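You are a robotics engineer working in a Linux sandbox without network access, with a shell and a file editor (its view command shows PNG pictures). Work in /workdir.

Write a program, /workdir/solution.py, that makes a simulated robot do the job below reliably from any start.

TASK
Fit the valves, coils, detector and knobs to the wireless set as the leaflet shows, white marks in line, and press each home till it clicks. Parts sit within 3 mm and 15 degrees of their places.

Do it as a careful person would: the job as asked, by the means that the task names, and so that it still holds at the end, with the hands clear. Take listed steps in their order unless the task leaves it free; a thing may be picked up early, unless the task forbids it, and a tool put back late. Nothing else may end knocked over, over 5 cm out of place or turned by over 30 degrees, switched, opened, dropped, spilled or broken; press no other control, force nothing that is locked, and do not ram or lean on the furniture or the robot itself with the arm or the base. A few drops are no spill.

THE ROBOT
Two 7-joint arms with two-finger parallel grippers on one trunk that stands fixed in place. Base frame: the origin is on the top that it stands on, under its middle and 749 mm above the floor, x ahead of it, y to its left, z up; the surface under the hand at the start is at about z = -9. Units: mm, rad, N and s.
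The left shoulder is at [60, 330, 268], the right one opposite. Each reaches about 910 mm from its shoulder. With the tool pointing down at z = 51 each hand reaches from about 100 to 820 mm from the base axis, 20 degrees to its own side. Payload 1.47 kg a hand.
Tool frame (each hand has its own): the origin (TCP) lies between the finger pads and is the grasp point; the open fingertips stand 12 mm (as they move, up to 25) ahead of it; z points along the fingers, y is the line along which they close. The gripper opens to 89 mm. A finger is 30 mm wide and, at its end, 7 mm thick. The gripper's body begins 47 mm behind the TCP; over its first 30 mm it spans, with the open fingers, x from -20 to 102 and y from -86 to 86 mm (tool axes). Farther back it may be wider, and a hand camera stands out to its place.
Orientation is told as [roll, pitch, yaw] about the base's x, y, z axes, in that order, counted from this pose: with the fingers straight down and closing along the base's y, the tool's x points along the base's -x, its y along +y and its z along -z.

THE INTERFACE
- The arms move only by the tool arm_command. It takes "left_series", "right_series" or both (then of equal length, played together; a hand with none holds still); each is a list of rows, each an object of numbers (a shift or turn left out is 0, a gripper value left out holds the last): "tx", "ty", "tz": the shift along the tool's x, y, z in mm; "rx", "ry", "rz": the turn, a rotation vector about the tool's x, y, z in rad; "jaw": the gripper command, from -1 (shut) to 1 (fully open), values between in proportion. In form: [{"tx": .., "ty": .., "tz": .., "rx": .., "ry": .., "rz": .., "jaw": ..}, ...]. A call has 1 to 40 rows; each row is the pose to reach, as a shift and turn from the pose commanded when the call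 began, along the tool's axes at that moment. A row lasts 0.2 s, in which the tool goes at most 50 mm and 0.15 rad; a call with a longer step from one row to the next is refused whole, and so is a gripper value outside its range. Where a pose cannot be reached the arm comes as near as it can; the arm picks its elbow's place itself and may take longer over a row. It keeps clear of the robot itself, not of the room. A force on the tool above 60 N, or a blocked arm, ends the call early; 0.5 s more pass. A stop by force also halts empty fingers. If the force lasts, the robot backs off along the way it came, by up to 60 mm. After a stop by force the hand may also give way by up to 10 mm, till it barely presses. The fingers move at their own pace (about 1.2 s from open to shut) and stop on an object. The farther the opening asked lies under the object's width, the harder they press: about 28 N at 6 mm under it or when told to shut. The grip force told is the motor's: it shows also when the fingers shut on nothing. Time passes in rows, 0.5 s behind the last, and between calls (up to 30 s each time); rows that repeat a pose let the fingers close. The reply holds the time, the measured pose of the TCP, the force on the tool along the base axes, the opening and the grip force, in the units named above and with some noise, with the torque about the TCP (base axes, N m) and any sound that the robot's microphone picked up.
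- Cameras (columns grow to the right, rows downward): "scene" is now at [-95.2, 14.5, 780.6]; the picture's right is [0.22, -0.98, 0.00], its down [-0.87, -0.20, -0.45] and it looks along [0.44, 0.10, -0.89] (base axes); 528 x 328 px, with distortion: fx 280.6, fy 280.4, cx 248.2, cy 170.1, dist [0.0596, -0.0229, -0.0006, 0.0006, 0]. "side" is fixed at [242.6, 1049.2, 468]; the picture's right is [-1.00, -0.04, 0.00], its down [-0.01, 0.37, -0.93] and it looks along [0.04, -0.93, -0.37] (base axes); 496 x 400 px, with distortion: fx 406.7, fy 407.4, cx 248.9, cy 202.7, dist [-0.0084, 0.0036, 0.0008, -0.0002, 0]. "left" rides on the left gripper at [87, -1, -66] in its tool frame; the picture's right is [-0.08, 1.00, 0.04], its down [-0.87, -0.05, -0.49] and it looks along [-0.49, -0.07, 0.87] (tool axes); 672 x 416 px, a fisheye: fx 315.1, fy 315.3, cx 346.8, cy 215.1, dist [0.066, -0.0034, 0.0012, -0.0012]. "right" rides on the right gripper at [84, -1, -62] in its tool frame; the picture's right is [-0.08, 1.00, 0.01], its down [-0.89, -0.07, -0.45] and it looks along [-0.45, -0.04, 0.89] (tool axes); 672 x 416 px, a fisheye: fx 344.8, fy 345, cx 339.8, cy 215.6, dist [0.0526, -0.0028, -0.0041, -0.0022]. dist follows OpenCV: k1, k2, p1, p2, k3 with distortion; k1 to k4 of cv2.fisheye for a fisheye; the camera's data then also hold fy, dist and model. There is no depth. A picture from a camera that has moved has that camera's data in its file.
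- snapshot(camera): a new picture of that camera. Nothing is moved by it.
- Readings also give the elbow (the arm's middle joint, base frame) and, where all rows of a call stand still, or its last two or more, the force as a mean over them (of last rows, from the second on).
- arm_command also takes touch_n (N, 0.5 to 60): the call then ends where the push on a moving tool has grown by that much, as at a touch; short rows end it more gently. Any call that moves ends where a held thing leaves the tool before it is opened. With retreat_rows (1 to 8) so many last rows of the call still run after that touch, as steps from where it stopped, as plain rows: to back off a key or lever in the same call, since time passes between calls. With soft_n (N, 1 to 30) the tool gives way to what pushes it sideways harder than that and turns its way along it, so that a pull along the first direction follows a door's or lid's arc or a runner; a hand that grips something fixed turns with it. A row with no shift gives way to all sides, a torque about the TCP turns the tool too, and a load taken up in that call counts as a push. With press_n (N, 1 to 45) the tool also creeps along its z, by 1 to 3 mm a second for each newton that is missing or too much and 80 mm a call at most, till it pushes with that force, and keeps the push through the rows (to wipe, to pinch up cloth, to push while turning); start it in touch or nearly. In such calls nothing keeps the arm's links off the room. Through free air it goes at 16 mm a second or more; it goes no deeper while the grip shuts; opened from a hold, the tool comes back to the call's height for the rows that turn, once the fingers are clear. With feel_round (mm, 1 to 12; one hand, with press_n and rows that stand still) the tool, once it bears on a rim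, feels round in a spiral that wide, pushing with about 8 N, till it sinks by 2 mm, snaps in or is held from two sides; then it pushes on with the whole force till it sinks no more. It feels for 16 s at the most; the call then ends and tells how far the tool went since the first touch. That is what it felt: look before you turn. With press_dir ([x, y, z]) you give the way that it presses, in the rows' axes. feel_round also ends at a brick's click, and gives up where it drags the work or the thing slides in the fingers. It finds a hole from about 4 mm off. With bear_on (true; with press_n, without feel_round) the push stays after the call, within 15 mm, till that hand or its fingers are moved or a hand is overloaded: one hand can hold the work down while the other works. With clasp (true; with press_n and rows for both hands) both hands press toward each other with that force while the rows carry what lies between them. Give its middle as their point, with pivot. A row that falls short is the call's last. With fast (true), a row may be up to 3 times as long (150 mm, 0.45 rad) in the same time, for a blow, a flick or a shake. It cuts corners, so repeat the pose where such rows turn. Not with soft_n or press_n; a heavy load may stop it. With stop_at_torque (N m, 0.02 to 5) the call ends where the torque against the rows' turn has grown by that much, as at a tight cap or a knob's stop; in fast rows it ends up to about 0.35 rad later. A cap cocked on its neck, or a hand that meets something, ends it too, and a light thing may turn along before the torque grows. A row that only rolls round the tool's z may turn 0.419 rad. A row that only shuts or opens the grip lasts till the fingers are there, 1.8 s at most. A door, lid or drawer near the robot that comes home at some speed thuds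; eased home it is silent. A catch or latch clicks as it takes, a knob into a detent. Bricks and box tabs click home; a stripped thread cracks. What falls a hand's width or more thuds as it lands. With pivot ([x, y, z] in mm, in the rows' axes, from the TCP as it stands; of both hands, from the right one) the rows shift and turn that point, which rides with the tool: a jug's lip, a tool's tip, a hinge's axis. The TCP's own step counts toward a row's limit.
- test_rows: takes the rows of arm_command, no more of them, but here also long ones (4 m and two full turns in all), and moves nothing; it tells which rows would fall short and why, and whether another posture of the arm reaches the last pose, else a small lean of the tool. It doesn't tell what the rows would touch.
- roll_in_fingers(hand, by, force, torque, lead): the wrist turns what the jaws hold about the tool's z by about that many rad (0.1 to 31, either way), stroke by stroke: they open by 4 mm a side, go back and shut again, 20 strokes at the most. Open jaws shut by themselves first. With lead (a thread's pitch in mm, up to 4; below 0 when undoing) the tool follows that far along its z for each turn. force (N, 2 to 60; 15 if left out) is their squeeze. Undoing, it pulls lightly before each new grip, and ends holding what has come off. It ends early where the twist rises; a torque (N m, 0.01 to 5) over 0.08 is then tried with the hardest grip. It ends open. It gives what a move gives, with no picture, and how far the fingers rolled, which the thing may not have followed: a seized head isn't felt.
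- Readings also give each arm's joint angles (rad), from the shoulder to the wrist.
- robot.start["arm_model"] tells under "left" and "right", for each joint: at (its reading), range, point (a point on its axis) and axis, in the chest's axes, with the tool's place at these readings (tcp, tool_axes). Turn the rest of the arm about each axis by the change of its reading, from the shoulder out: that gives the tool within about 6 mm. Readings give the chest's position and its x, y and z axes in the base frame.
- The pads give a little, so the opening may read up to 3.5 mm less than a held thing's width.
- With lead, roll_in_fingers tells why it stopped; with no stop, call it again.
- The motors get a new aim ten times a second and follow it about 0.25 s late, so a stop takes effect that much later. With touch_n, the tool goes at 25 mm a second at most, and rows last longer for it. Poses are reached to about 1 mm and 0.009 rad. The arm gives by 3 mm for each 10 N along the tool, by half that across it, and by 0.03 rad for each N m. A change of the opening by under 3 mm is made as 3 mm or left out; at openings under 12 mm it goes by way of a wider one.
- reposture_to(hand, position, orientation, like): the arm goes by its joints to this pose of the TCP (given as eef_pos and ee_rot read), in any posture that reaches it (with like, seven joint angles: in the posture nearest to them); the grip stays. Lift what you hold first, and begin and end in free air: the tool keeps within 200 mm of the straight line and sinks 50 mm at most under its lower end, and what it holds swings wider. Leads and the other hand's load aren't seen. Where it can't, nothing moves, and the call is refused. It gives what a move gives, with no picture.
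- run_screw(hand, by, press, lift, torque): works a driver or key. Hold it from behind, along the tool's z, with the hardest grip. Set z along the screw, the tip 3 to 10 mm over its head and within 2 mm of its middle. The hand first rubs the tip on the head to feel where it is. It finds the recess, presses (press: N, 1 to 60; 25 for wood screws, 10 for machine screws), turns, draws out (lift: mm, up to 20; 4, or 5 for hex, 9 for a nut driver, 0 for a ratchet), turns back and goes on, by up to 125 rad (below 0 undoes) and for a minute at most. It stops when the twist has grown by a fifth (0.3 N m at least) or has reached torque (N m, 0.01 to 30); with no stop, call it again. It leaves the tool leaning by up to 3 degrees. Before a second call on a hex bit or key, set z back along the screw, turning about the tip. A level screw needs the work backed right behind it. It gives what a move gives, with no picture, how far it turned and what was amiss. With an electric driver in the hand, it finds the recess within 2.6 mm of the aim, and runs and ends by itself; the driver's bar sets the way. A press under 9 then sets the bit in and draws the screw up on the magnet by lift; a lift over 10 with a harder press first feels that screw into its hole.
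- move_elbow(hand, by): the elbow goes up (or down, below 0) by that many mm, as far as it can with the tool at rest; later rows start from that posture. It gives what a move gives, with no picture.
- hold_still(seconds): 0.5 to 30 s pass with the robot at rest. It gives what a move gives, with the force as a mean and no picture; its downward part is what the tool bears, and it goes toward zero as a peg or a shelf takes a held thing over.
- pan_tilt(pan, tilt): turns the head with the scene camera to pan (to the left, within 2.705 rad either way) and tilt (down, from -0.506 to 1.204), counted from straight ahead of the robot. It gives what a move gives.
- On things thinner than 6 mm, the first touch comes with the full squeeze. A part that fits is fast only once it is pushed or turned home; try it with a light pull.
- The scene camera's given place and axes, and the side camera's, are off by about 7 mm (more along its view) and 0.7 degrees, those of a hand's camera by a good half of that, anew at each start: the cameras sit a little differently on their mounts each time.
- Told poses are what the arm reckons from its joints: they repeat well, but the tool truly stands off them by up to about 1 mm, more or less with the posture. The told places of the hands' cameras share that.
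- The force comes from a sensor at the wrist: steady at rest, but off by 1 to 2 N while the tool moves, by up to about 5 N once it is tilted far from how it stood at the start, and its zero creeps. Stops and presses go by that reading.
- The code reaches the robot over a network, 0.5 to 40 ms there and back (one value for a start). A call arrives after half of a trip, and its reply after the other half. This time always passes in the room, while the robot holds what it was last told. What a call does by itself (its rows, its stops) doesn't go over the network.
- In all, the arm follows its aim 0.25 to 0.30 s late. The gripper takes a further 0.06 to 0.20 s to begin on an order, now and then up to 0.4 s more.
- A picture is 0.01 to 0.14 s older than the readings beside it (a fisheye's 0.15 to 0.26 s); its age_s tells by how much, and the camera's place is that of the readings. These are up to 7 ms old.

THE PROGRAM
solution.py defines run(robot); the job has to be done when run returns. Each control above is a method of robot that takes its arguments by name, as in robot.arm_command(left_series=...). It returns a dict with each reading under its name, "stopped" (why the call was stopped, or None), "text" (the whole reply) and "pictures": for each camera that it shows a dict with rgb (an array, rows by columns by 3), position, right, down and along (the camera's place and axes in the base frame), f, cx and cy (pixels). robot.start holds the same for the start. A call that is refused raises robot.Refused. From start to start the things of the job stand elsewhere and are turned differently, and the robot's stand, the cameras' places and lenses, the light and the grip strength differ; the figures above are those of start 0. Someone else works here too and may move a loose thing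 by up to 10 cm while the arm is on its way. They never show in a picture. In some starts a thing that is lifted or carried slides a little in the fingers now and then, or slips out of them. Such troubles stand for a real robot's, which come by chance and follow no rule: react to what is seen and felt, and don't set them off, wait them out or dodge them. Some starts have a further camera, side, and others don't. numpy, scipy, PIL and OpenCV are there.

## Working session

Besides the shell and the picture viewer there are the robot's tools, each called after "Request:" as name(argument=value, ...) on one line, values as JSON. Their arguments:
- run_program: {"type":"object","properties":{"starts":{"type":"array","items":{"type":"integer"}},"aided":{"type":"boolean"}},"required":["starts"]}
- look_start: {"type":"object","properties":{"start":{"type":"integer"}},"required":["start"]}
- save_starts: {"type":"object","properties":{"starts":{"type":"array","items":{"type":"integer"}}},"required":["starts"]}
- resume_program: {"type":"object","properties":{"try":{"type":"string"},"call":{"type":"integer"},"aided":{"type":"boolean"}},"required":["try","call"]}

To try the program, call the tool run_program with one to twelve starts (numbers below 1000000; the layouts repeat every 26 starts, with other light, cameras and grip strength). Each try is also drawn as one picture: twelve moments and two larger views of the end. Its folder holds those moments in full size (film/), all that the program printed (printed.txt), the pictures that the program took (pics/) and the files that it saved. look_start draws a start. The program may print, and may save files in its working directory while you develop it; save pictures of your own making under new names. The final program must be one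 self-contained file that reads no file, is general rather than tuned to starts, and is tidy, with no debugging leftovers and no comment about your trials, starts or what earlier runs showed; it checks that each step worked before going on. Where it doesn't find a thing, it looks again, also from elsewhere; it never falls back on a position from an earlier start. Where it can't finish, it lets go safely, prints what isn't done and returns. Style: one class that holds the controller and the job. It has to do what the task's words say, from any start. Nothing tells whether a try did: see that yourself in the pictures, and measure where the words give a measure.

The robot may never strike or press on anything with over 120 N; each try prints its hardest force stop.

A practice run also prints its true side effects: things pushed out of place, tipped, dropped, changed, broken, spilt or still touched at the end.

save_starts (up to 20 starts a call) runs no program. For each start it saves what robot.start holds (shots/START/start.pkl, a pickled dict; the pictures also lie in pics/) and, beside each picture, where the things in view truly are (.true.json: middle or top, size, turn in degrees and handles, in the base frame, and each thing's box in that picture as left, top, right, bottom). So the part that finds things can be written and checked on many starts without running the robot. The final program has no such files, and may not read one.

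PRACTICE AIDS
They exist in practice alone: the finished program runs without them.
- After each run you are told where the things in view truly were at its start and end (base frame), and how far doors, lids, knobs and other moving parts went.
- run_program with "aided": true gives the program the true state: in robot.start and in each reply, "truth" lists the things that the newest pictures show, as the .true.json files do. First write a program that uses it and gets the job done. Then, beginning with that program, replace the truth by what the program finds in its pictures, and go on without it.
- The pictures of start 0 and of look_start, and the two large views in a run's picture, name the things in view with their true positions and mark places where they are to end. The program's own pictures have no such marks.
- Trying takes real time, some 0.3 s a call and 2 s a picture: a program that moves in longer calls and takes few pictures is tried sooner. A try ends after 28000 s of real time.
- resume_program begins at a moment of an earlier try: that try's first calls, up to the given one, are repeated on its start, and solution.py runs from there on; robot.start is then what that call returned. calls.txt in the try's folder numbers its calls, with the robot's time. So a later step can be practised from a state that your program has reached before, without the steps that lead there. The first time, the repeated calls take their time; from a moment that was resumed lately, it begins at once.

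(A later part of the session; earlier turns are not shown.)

```bash
cd /workdir && ls -la . src dev runs | head -100
```

```text
.:
total 68
drwxr-xr-x  9 agent agent  4096 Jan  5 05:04 .
drwxr-xr-x 22 root  root   4096 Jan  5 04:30 ..
drwxr-xr-x  2 agent agent  4096 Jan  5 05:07 dev
drwxr-xr-x  2 agent agent  4096 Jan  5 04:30 pics
drwxr-xr-x  8 agent agent  4096 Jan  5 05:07 runs
drwxr-xr-x 34 agent agent  4096 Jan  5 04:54 shots
-rw-r--r--  1 agent agent 25929 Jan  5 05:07 solution.py
drwxr-xr-x  2 agent agent  4096 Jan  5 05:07 src
drwxr-xr-x  3 agent agent  4096 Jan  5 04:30 start0
drwxr-xr-x  2 agent agent  4096 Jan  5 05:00 v

dev:
total 112
drwxr-xr-x 2 agent agent  4096 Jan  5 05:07 .
drwxr-xr-x 9 agent agent  4096 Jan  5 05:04 ..
-rw-r--r-- 1 agent agent  2664 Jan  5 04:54 base0.py
-rw-r--r-- 1 agent agent   322 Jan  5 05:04 build.py
-rw-r--r-- 1 agent agent   778 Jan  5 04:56 cam0.py
-rw-r--r-- 1 agent agent 22979 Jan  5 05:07 core.py
-rw-r--r-- 1 agent agent  1697 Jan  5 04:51 kin0.py
-rw-r--r-- 1 agent agent  8099 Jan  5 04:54 log5.pk
-rw-r--r-- 1 agent agent  2420 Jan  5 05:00 m_parts.py
-rw-r--r-- 1 agent agent  2678 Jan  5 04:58 m_set.py
-rw-r--r-- 1 agent agent   805 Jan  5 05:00 m_set2.py
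-rw-r--r-- 1 agent agent  5598 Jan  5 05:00 metro.py
-rw-r--r-- 1 agent agent   741 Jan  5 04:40 mont.py
-rw-r--r-- 1 agent agent  4942 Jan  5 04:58 par15.pk
-rw-r--r-- 1 agent agent  5502 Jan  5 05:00 par15b.pk
-rw-r--r-- 1 agent agent  1936 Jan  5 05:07 proxy.py
-rw-r--r-- 1 agent agent   332 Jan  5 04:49 show.py
-rw-r--r-- 1 agent agent   555 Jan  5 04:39 truth_dump.py
-rw-r--r-- 1 agent agent  1012 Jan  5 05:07 x_survey.py

runs:
total 32
drwxr-xr-x 8 agent agent 4096 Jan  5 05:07 .
drwxr-xr-x 9 agent agent 4096 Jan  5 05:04 ..
drwxr-xr-x 3 agent agent 4096 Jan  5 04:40 003_start15
drwxr-xr-x 4 agent agent 4096 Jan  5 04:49 004_start15
drwxr-xr-x 4 agent agent 4096 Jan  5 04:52 005_start15
drwxr-xr-x 4 agent agent 4096 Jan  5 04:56 007_start15
drwxr-xr-x 4 agent agent 4096 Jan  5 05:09 008_start10
drwxr-xr-x 4 agent agent 4096 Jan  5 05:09 008_start3

src:
total 36
drwxr-xr-x 2 agent agent  4096 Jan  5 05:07 .
drwxr-xr-x 9 agent agent  4096 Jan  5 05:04 ..
-rw-r--r-- 1 agent agent  3976 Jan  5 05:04 a_geometry.py
-rw-r--r-- 1 agent agent  7233 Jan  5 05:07 c_arm.py
-rw-r--r-- 1 agent agent   162 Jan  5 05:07 d_const.py
-rw-r--r-- 1 agent agent 11608 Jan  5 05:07 e_motion.py
```

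```bash
cd /workdir && cat src/a_geometry.py src/c_arm.py src/d_const.py
```

```text
"""Fits the knobs, the detector, the coils and the valves to the wireless set.

The hand cameras survey the table and are calibrated on the set's deck. Each part is
found by fitting its outline, taken with a grip from which it can be turned upright,
measured again in the fingers above its socket, and pressed home till it clicks.
Lengths are in mm, angles in rad; a pose is a 4 x 4 matrix.
"""
import itertools
from types import SimpleNamespace as Record

import cv2
import numpy as np
from scipy.optimize import least_squares, minimize
from scipy.spatial import ConvexHull, cKDTree
from scipy.spatial.transform import Rotation

HANDS = ("left", "right")
SIDE = {"left": 1, "right": -1}
X, Y, Z = np.eye(3)
FINGERS_DOWN = np.diag([-1.0, 1.0, -1.0, 1.0])
FULL_OPENING = 88.8
deg = np.radians


# ---------------------------------------------------------------- geometry

def norm(v):
    return np.linalg.norm(v, axis=-1)


def unit(v):
    return np.asarray(v) / (norm(v)[..., None] + 1e-12)


def shift(v):
    """Pose (or poses) of a pure translation."""
    v = np.asarray(v, float)
    pose = np.tile(np.eye(4), v.shape[:-1] + (1, 1))
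    pose[..., :3, 3] = v
    return pose


def turn(vector, about=(0, 0, 0)):
    """Pose (or poses) of a rotation vector's turn about a point."""
    rotation = Rotation.from_rotvec(vector).as_matrix()
    pose = shift(about - rotation @ about)
    pose[..., :3, :3] = rotation
    return pose


def frame(y, z, origin):
    """Pose with the given z axis and a y axis as near to y as can be."""
    z = unit(z)
    x = unit(np.cross(y, z))
    pose = shift(np.broadcast_to(origin, x.shape))
    pose[..., :3, :3] = np.stack(np.broadcast_arrays(x, np.cross(z, x), z), -1)
    return pose


def inverse(pose):
    return np.linalg.inv(pose)


def apply(pose, points):
    """Points (n x 3) or one point, moved by a pose or by each of many."""
    points = np.asarray(points, float)
    if points.ndim == 1:
        return pose[..., :3, :3] @ points + pose[..., :3, 3]
    return points @ np.swapaxes(pose[..., :3, :3], -1, -2) + pose[..., None, :3, 3]


def rotation_of(pose):
    return Rotation.from_matrix(pose[..., :3, :3]).as_rotvec()


def apart(a, b, at=(0, 0, 0)):
    """Distance (of the point at) and angle between two poses."""
    return norm(apply(a, at) - apply(b, at)), norm(rotation_of(inverse(a) @ b))


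def circle(count):
    return np.arange(count) * 2 * np.pi / count


def heading(angle):
    return np.stack([np.cos(angle), np.sin(angle), 0 * angle], -1)


def grid(*axes):
    return np.stack(np.meshgrid(*axes, indexing="ij"), -1).reshape(-1, len(axes)).astype(float)


def box(middle, size, bevel=0.0):
    corners = grid(*[(-0.5, 0.5)] * 3)
    cuts = 2 * bevel * (1 - np.eye(3)) if bevel else np.zeros((1, 3))
    return np.concatenate([corners * (size - cut) + middle for cut in cuts])


def lathe(profile, at=(0, 0, 0), axis=2, sides=32):
    """Corners of a body of revolution with a profile of (radius, height) pairs."""
    rings = [heading(circle(sides)) * radius + Z * height for radius, height in profile]
    return np.roll(np.concatenate(rings), axis - 2, axis=1) + at


def faces_of(points):
    """Outward planes (normal, offset) of the convex body round some points."""
    return np.unique(ConvexHull(points).equations.round(4), axis=0)


def moved_faces(faces, pose):
    return faces @ inverse(pose)


def distance_to(faces, points):
    """Distance of points from a convex body: never too large, negative inside."""
    return (points @ faces[:, :-1].T + faces[:, -1]).max(-1)


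def hidden_by(faces, eye, points):
    """Which points a convex body hides from the eye."""
    rays = points - eye
    slope = rays @ faces[:, :3].T
    cross = -(faces[:, :3] @ eye + faces[:, 3]) / np.where(abs(slope) < 1e-9, 1e-9, slope)
    enter = np.where(slope < -1e-9, cross, 0).max(1)
    leave = np.where(slope < -1e-9, np.inf, cross).min(1)
    return (enter < leave) & (enter < 1 - 0.4 / norm(rays))


# ---------------------------------------------------------------- the arms

def make_arm(start, hand):
    """An arm's joints, and a stock of natural postures from which to solve for a pose."""
    model, chest = start["arm_model"][hand], np.array(start["chest position"])
    axes = unit(model["axis"])
    tool = np.array(model["tool_axes"])
    arm = Record(at=np.array(model["at"]), limits=np.array(model["range"]).T, axes=axes,
                 spin=np.array([np.cross(np.eye(3), axis) for axis in axes]),
                 points=np.array(model["point"] + [model["tcp"]]) + chest,
                 tool=frame(tool[1], tool[2], 0)[:3, :3])
    stock = np.random.default_rng(0).uniform([-2.8, -1.5, -1.1, 0.4, -2.6, -1.5, 0],
                                             [2.8, 1.5, 1.1, 3.1, 2.6, 2.9, 0], (40000, 7))
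    pose = forward(arm, stock)[0]
    useful = (pose[:, 2, 2] < 0.3) & (pose[:, 2, 3] > -60) & (pose[:, 2, 3] < 550)
    arm.stock, arm.index = stock[useful], cKDTree(posture_key(pose[useful]))
    return arm


def posture_key(poses):
    return np.c_[apply(poses, -240 * Z), 200 * poses[:, :3, 2]]


def forward(arm, postures):
    """Tool poses, joint places and joint axes for an array of postures."""
    angles = (postures - arm.at)[..., None, None]
    rotation = np.tile(np.eye(3), (len(postures), 1, 1))
    places, axes = [np.tile(arm.points[0], (len(postures), 1))], []
    for j, spin in enumerate(arm.spin):
        axes.append(rotation @ arm.axes[j])
        rotation = rotation @ (np.eye(3) + np.sin(angles[:, j]) * spin
                               + (1 - np.cos(angles[:, j])) * (spin @ spin))
        places.append(places[-1] + rotation @ (arm.points[j + 1] - arm.points[j]))
    pose = shift(places.pop())
    pose[:, :3, :3] = rotation @ arm.tool
    return pose, np.stack(places, 1), np.stack(axes, 1)


def solve_arm(arm, poses, seeds, steps=8, relax=0):
    """Postures near the seeds that reach the poses, and which of them do.

    Over the first relax steps the spare joint eases towards an upright elbow and away
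    from the joints' ends.
    """
    postures = np.array(seeds, float)
    low, high = arm.limits + [[0.03], [-0.03]]
    for step in range(steps + 1):
        tool, places, axes = forward(arm, postures)
        error = np.c_[(poses - tool)[:, :3, 3] / 300, rotation_of(poses @ inverse(tool))]
        if step == steps:
            return postures, norm(error) < 0.003
        error *= np.minimum(1, 0.5 / (norm(error) + 1e-9))[:, None]
        columns = np.concatenate([np.cross(axes, tool[:, None, :3, 3] - places) / 300, axes], 2)
        jacobian = columns.transpose(0, 2, 1)
        ease = np.zeros_like(postures)
        if step < relax:
            ease = 0.7 * (np.clip(postures, low + 0.3, high - 0.3) - postures)
            ease -= postures * [0, 0, 0.25, 0, 0.05, 0, 0]
        rest = error[..., None] - jacobian @ ease[..., None]
        change = columns @ np.linalg.solve(jacobian @ columns + 1e-3 * np.eye(6), rest)
        postures = np.clip(postures + ease + change[..., 0], low, high)


def stock_seeds(arm, poses, count):
    """For each pose so many stock postures near it, the last joint rolled to suit."""
    seeds = arm.stock[arm.index.query(posture_key(poses), count)[1].ravel()]
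    tool, _, axes = forward(arm, seeds)
    have, want = tool[:, :3, 0], np.repeat(poses[:, :3, 0], count, 0)
    seeds[:, 6] = np.arctan2((np.cross(have, want) * axes[:, 6]).sum(1), (have * want).sum(1))
    return seeds


def tip_ahead(opening):
    """How far the fingertips stand ahead of the TCP: the fingers swing on 55 mm links."""
    return np.sqrt(55.0 ** 2 - (opening / 2 - 9.0) ** 2) - 30.0


def hand_balls(opening, closing_to, camera):
    """The gripper as rows of (x, y, z, radius, comfortable clearance) in the tool frame."""
    half, tip, knuckle = opening / 2, tip_ahead(closing_to), tip_ahead(opening)
    balls = []
    for side in (-1, 1):
        for x in (-15, -5, 5, 15):
            balls += [(x, side * y, z, 0, 5) for y, z in (
                (closing_to / 2 + 2, tip), (half, tip), (half + 7.5, knuckle),
                (half + 8.5, knuckle - 12), (half + 11, knuckle - 25), (half + 14, knuckle - 36))]
        for x in (-8, 8):
            balls += [(x, side * (half + 12), knuckle - 46, 10, 6),
                      (x, side * (half + 28), knuckle - 61, 14, 8),
                      (x, side * (half / 2 + 40), -72, 16, 8)]
        balls += [(0, side * 28, -69, 23, 10), (0, side * 26, -95, 33, 10),
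                  (0, side * 15, -125, 41, 12)]
    balls += [(0, 0, -69, 23, 10), (0, 0, -165, 45, 15), (0, 0, -210, 47, 20), (0, 0, -250, 50, 25)]
    housing = apply(camera, -10 * Z)
    balls += [(*housing, 24, 10), (*(housing + [35, 0, -140]) / 2, 16, 10)]
    return np.array(balls, float)


def link_balls(places, axes):
    """Middles, radii and comfortable clearances of balls that cover wrist, forearm and elbow."""
    shoulder, elbow, wrist = places[:, 1], places[:, 3], places[:, 5]
    back = axes[:, 4] * np.sign(((elbow - wrist) * axes[:, 4]).sum(1))[:, None]
    middles = [wrist + 32 * axes[:, 5], wrist - 32 * axes[:, 5], wrist + 70 * back,
               wrist + 140 * back, wrist + 210 * back, (wrist + 250 * back + elbow) / 2,
               elbow, (shoulder + elbow) / 2]
    return np.stack(middles, 1), np.array([50, 50, 68, 56, 56, 75, 85, 80.0]), np.full(8, 30.0)


def obstacle(name, points):
    return Record(name=name, points=points, faces=faces_of(points),
                  low=points.min(0), high=points.max(0))


def capsule(a, b, radius):
    ball = box(0, np.full(3, 2.0 * radius), 0.59 * radius)
    return np.r_[ball + a, ball + b]


def trunk_obstacles(arms, pan):
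    """The post that carries the head, and the columns under the shoulders."""
    post = [lathe([(58, -12), (58, 50)], sides=12), lathe([(38, 50), (38, 100)], sides=12),
            box((15, 0, 112), (130, 46, 34)), capsule((-10, 0, 140), (-140, 0, 780), 32)]
    found = [obstacle("post", apply(turn(pan * Z), points)) for points in post]
    for hand, arm in arms.items():
        shoulder = arm.points[0]
        foot = shoulder * [1, 1, 0]
        found += [obstacle(hand, points) for points in (
            box(foot - 10 * Z, (142, 142, 20)), lathe([(65, 0), (65, 14)], foot, sides=12),
            lathe([(52, 0), (52, shoulder[2])], foot, sides=12), capsule(shoulder, shoulder, 62))]
    return found


def crowding(middles, radii, comfort, obstacles, margin):
    """A cost for how near each row of balls comes to the obstacles; infinite within margin."""
    slack = np.full(middles.shape[:2], np.inf)
    reach = (radii + comfort + margin)[:, None]
    low, high = middles - reach, middles + reach
    row_low, row_high = low.min(1), high.max(1)
    for thing in obstacles:
        rows = np.flatnonzero(((row_low < thing.high) & (row_high > thing.low)).all(1))
        row, ball = np.nonzero(((low[rows] < thing.high) & (high[rows] > thing.low)).all(2))
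        near = rows[row], ball
        slack[near] = np.minimum(slack[near], distance_to(thing.faces, middles[near]) - radii[ball])
    cost = (np.clip(1 - slack / comfort, 0, 1) ** 2).max(1)
    return np.where(slack.min(1) < margin, np.inf, 4 * cost)


PARKED = np.array([-1.45, -0.25, 0.0, 1.8, 0.0, 1.6, 0.0])


def camera_pose(picture):
    return frame(picture["down"], picture["along"], picture["position"])
```

```bash
cd /workdir && cat src/e_motion.py dev/build.py dev/proxy.py dev/x_survey.py dev/mont.py
```

```text
class WirelessSetJob:
    """The controller and the job. A step that fails raises RuntimeError."""

    def __init__(self, robot):
        self.robot = robot
        self.reading = robot.start
        self.arms = {hand: make_arm(robot.start, hand) for hand in HANDS}
        self.aim = {hand: self.tool(hand) for hand in HANDS}
        self.told_mount = {hand: inverse(self.tool(hand)) @ camera_pose(self.picture(hand))
                           for hand in HANDS}
        self.mount = dict(self.told_mount)
        self.balance = {hand: np.ones(3) for hand in HANDS}
        self.random = np.random.default_rng(1)
        self.table = -5.0
        self.scale = 1.0
        self.deck = None
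        self.furniture = []
        self.parts = []
        self.views = []
        self.held = None
        self.clicks = 0

    # ------------------------------------------------------------ readings and calls

    def tool(self, hand):
        pose = shift(self.reading[hand + "_eef_pos"])
        pose[:3, :3] = Rotation.from_euler("xyz", self.reading[hand + "_ee_rot"]).as_matrix()
        return pose @ FINGERS_DOWN

    def posture(self, hand):
        return np.array(self.reading[hand + "_joint angles"])

    def opening(self, hand):
        return float(np.clip(self.reading[hand + "_gripper_width"], 0, FULL_OPENING))

    def picture(self, camera):
        return self.robot.snapshot(camera=camera)["pictures"][camera]

    def call(self, control, **arguments):
        """Uses a control and keeps its readings; returns why it stopped early, if it did."""
        self.reading = getattr(self.robot, control)(**arguments)
        self.clicks += any("click" in line for line in self.reading["text"].splitlines()
                           if line.startswith("sound"))
        return self.reading["stopped"]

    def rows_to(self, hand, pose, step=40.0):
        change = inverse(self.aim[hand]) @ pose
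        whole = np.r_[change[:3, 3], rotation_of(change)]
        count = int(min(max(norm(whole[:3]) / step, norm(whole[3:]) / 0.12), 34)) + 1
        return [dict(zip(("tx", "ty", "tz", "rx", "ry", "rz"), (whole * (i + 1) / count).tolist()))
                for i in range(count)]

    def in_reach(self, hand, pose):
        verdict = self.robot.test_rows(**{hand + "_series": self.rows_to(hand, pose, 15)})
        return "fall short" not in verdict["text"]

    def move(self, hand, pose, step=40.0, rest=0, **options):
        """Moves the tool along a straight line; returns why it stopped early, if it did."""
        rows = self.rows_to(hand, pose, step)
        stopped = self.call("arm_command", **{hand + "_series": rows + rows[-1:] * rest}, **options)
        distance, angle = apart(self.tool(hand), pose)
        strayed = stopped or "press_n" in options or distance > 3 or angle > 0.03
        self.aim[hand] = self.tool(hand) if strayed else pose
        return stopped

    def rise(self, hand, height, **options):
        return self.move(hand, shift(height * Z) @ self.aim[hand], **options)

    def set_jaw(self, hand, opening):
        jaw = float(np.clip(2 * opening / FULL_OPENING - 1, -1, 1))
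        if self.call("arm_command", **{hand + "_series": [{"jaw": jaw}] * 2}):
            self.aim[hand] = self.tool(hand)

    # ------------------------------------------------------------ keeping clear

    def obstacles(self, hand, without=None):
        """All that this hand has to keep clear of while the other arm is parked."""
        other = HANDS[hand == "left"]
        places = forward(self.arms[other], PARKED[None])[1][0]
        found = trunk_obstacles(self.arms, self.reading["head pan, tilt"][0])
        found.append(obstacle(other, capsule(places[1] + 40 * Z, places[3], 80)))
        found += self.furniture
        return found + [obstacle(part.name, apply(part.pose, part.hull)) for part in self.parts
                        if part.pose is not None and part is not without]

    def hand_cost(self, poses, balls, obstacles, margin=1.0):
        middles = apply(poses, balls[:, :3])
        cost = crowding(middles, balls[:, 3], balls[:, 4], obstacles, margin)
        lowest = (middles[..., 2] - 1.1 * balls[:, 3]).min(1)
        return np.where(lowest < self.table + margin, np.inf, cost)

    def arm_cost(self, hand, postures, obstacles, margin=1.0):
        """A cost for awkward postures; infinite where the links would touch something."""
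        arm = self.arms[hand]
        tool, places, axes = forward(arm, postures)
        middles, radii, comfort = link_balls(places, axes)
        own = [thing for thing in obstacles if thing.name == hand]
        rest = [thing for thing in obstacles if thing.name != hand]
        cost = crowding(middles, radii, comfort, rest, margin)
        cost += crowding(middles[:, :4], radii[:4] - 8, comfort[:4], own, 0)
        camera = (tool @ self.mount[hand])[:, None, :3, 3]
        cost[(norm(middles - camera) - radii).min(1) < 25] = np.inf
        cost[(middles[..., 2] - radii).min(1) < self.table + 10] = np.inf
        room = np.minimum(postures - arm.limits[0], arm.limits[1] - postures)
        cost += 2 * (np.clip(1 - room / 0.2, 0, 1) ** 2).sum(1)
        cost += 3 * np.clip(0.9 - postures[:, 3], 0, 1) + 0.3 * postures[:, 2] ** 2
        return cost + 0.1 * postures[:, 4] ** 2

    def reach(self, hand, poses, balls, obstacles, above=0.0, margin=1.0):
        """For each pose a cost, and the posture that high above it from which to go down."""
        cost = self.hand_cost(poses, balls, obstacles, margin)
        postures = np.zeros((len(poses), 7))
        free = np.flatnonzero(np.isfinite(cost))
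        if len(free):
            arm, tries = self.arms[hand], 3
            low = np.repeat(poses[free], tries, 0)
            found, good = solve_arm(arm, low, stock_seeds(arm, poses[free], tries), 10, 6)
            extra = np.where(good, self.arm_cost(hand, found, obstacles, margin), np.inf)
            best = extra.reshape(-1, tries).argmin(1) + tries * np.arange(len(free))
            found, extra = found[best], extra[best]
            if above:
                high = shift(above * Z) @ poses[free]
                found, good = solve_arm(arm, high, found, 4)
                extra = np.maximum(extra, self.arm_cost(hand, found, obstacles, margin))
                extra[~good | np.isinf(self.hand_cost(high, balls, obstacles, margin))] = np.inf
            cost[free] += extra
            postures[free] = found
        return cost, postures

    def balls_now(self, hand):
        """The gripper as it is now, with what it holds."""
        balls = hand_balls(self.opening(hand), self.opening(hand), self.mount[hand])
        if self.held and self.held.hand == hand:
            load = apply(self.held.grip, self.held.part.hull)
            balls = np.r_[balls, np.c_[load, np.tile([0, 5], (len(load), 1))]]
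        return balls

    # ------------------------------------------------------------ travelling

    def way_is_free(self, hand, a, b, balls, obstacles):
        count = int(max(abs(b - a) * [40, 40, 30, 30, 20, 20, 8])) + 3
        postures = np.linspace(a, b, count)
        poses = forward(self.arms[hand], postures)[0]
        return (np.isfinite(self.hand_cost(poses, balls, obstacles, 14)).all()
                and np.isfinite(self.arm_cost(hand, postures, obstacles, 6)).all())

    def routes(self, hand, goal):
        """Yields free routes to a posture, each as a height to rise and postures to pass."""
        arm, balls, obstacles = self.arms[hand], self.balls_now(hand), self.obstacles(hand)
        heights = (0, 40, 90, 150, 220, 300)
        ends = []
        for posture in self.posture(hand), goal:
            ladder, pose = [posture], forward(arm, posture[None])[0]
            for height in heights[1:]:
                raised = shift(height * Z) @ pose
                found, good = solve_arm(arm, raised, ladder[-1:], 5)
                if not good[0] or raised[0, 2, 3] > 520:
                    break
                ladder.append(found[0])
            ends.append(ladder)
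        pairs = sorted(itertools.product(*(range(len(ladder)) for ladder in ends)), key=sum)
        for i, j in pairs:
            if self.way_is_free(hand, ends[0][i], ends[1][j], balls, obstacles):
                yield heights[i], [ends[1][j]]
        for spread in np.linspace(0.1, 0.8, 250):
            i, j = pairs[self.random.integers(len(pairs))]
            via = (ends[0][i] + ends[1][j]) / 2
            via[1:6] += self.random.random() * (PARKED - via)[1:6]
            via = np.clip(via + self.random.normal(0, spread, 7) / 2, *(arm.limits + [[0.1], [-0.1]]))
            if all(self.way_is_free(hand, end, via, balls, obstacles)
                   for end in (ends[0][i], ends[1][j])):
                yield heights[i], [via, ends[1][j]]

    def swing(self, hand, goal):
        """Goes to a posture by the joints, in hops in which the tool goes nearly straight."""
        postures = np.linspace(self.posture(hand), goal, 13)
        poses = forward(self.arms[hand], postures)[0]
        path = poses[:, :3, 3]
        bulge = norm(path - np.linspace(path[0], path[-1], 13)).max()
        if bulge > 130 or path[:, 2].min() < path[[0, -1], 2].min() - 30:
            self.swing(hand, postures[6])
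        angles = Rotation.from_matrix((poses[-1] @ FINGERS_DOWN)[:3, :3]).as_euler("xyz")
        stopped = self.call("reposture_to", hand=hand, position=path[-1].tolist(),
                            orientation=angles.tolist(), like=goal.tolist())
        self.aim[hand] = poses[-1]
        if stopped or apart(self.tool(hand), poses[-1])[0] > 8:
            self.aim[hand] = self.tool(hand)
            raise RuntimeError(f"the {hand} arm stopped on its way: {stopped}")

    def travel(self, hand, goal):
        """Brings an arm to a posture through free air."""
        if abs(goal - PARKED)[:6].max() > 0:
            self.park(HANDS[hand == "left"])
        pose = forward(self.arms[hand], goal[None])[0][0]
        for refusals in range(5):
            route = next(itertools.islice(self.routes(hand, goal), 2 * refusals, None), None)
            if route is None:
                break
            if route[0]:
                self.rise(hand, route[0])
            try:
                for posture in route[1]:
                    self.swing(hand, posture)
            except self.robot.Refused:
                continue
            if route[1][-1] is not goal:
                self.move(hand, pose, step=30)
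            if apart(self.tool(hand), pose)[0] < 8:
                return
            break
        raise RuntimeError(f"the {hand} arm finds no way to its goal")

    def park(self, hand):
        now = self.posture(hand)
        if abs(now - PARKED)[:6].max() > 0.35:
            self.travel(hand, np.r_[PARKED[:6], np.clip(now[6], -2.8, 2.8)])

    def viewpoints(self, hand, target, ways, distance, rolls=circle(8)):
        """Costs and postures for seeing a target along each way, the picture turned by each roll."""
        ways, downs = np.repeat(unit(ways), len(rolls), 0), np.tile(heading(rolls), (len(ways), 1))
        cameras = frame(downs, ways, target - distance * ways) @ turn(deg(-8) * X)
        cost, postures = self.reach(hand, cameras @ inverse(self.mount[hand]), self.balls_now(hand),
                                    self.obstacles(hand), margin=15)
        for thing in self.obstacles(hand):
            if distance_to(thing.faces, target) > 5:
                cost[hidden_by(thing.faces, target, cameras[:, :3, 3])] = np.inf
        return cost + 0.4 * abs(postures - self.posture(hand)).max(1), postures

import sys,glob
core=''.join(open(f).read() for f in sorted(glob.glob('/workdir/src/*.py')))
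open('/workdir/dev/core.py','w').write(core)
if len(sys.argv)>1:
    extra='' if sys.argv[1]=='final' else ''.join('\n'+open('/workdir/dev/'+f).read() for f in sys.argv[1:])
    open('/workdir/solution.py','w').write(core+extra)
import pickle as _pk, time as _tm, sys as _sys
np.set_printoptions(precision=2,suppress=True,linewidth=200)
class Proxy:
    def __init__(s,r,verbose=True):
        s._r=r; s.start=r.start; s.Refused=r.Refused; s._f=open('calls.pk','wb'); s.n=0; s.v=verbose; s._put('start',{},r.start); s._cpu=_tm.process_time(); s.t0=_tm.time()
    def _put(s,n,kw,r):
        if isinstance(r,dict):
            r=dict(r); r['pictures']={c:dict(p,rgb=cv2.imencode('.png',p['rgb'])[1]) for c,p in r.get('pictures',{}).items()}
        _pk.dump((n,kw,r),s._f); s._f.flush()
    def __getattr__(s,n):
        def f(**kw):
            cpu=_tm.process_time()-s._cpu; s.n+=1
            who='/'.join([x for x in (_sys._getframe(i).f_code.co_name for i in range(5,0,-1)) if x not in('call','<module>','_run_code','run','picture','_run_module_as_main')][-3:])
            try: r=getattr(s._r,n)(**kw)
            except s.Refused as e:
                s._put(n,kw,str(e)); print(f'  #{s.n} {who} REFUSED {e}'); s._cpu=_tm.process_time(); raise
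            s._put(n,kw,r)
            h=kw.get('hand') or ('left' if 'left_series' in kw else 'right')
            o={k:v for k,v in kw.items() if not k.endswith('series') and k not in('hand','position','orientation','like','press_dir')}
            if n=='test_rows':
                if 'short' in r['text']: print(f'  #{s.n} {who}',r['text'][:300])
            elif n=='snapshot': print(f'  #{s.n} {who} snap {kw["camera"]} cpu {cpu:.1f}')
            elif s.v:
                ex=[l for l in r['text'].splitlines() if not l.startswith(('left_','right_','time_s','chest','head pan','left joints','right joints'))]
                print(f"  #{s.n} {who} {h[0]} t{r['time_s']} p{r[h+'_eef_pos']} F{r[h+'_contact_force']} w{r[h+'_gripper_width']} g{r[h+'_gripper_force']} {o or ''} {' | '.join(ex)}"+(f' cpu {cpu:.1f}' if cpu>.5 else ''))
            s._cpu=_tm.process_time()
            return r
        return f
def run(robot):
    j=WirelessSetJob(Proxy(robot))
    j.furniture=[obstacle('unknown',box((900,0,0),(1400,2400,2*285)))]
    for h in HANDS:
        if j.tool(h)[2,3]<340: j.rise(h,350-j.tool(h)[2,3])
    for h in HANDS:
        for x,y,roll in SURVEY:
            target=np.array([x,y*SIDE[h],0.]); sh=j.arms[h].points[0]*[1,1,0]
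            d=norm(target-sh); eye=sh+unit(target-sh)*np.clip(d,300,560)+440*Z
            eye[0]=max(eye[0],190)
            cost,q=j.viewpoints(h,target,[target-eye],norm(target-eye),SIDE[h]*deg(roll+np.array([0,-30,30,-60,60])))
            cost=cost+[0,1,1,2,2]
            print(h,x,y,roll,cost,q[cost.argmin()])
            if np.isinf(cost.min()): continue
            try: j.travel(h,q[cost.argmin()])
            except RuntimeError as e: print(e); continue
            j.call('hold_still',seconds=0.5); j.picture(h)
        j.park(h)
    j.picture('scene')
SURVEY=[(130,540,90),(430,500,180),(760,380,0),(760,60,90),(450,220,0),(420,-30,-90),(250,200,90),(110,100,180)]
import cv2,sys,numpy as np
def mont(ims,cols,out,scale=1.0,labels=None):
    ims=[cv2.imread(i) if isinstance(i,str) else i for i in ims]
    ims=[np.zeros((10,10,3),np.uint8) if i is None else i for i in ims]
    ims=[cv2.resize(i,None,fx=scale,fy=scale,interpolation=cv2.INTER_CUBIC if scale>1 else cv2.INTER_AREA) for i in ims]
    h=max(i.shape[0] for i in ims);w=max(i.shape[1] for i in ims)
    rows=(len(ims)+cols-1)//cols
    M=np.zeros((rows*h,cols*w,3),np.uint8)
    for k,i in enumerate(ims):
        if i.ndim==2: i=cv2.cvtColor(i,cv2.COLOR_GRAY2BGR)
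        r,c=divmod(k,cols); M[r*h:r*h+i.shape[0],c*w:c*w+i.shape[1]]=i
        if labels: cv2.putText(M,str(labels[k]),(c*w+3,r*h+14),0,0.5,(0,255,255),1)
    cv2.imwrite(out,M)
```

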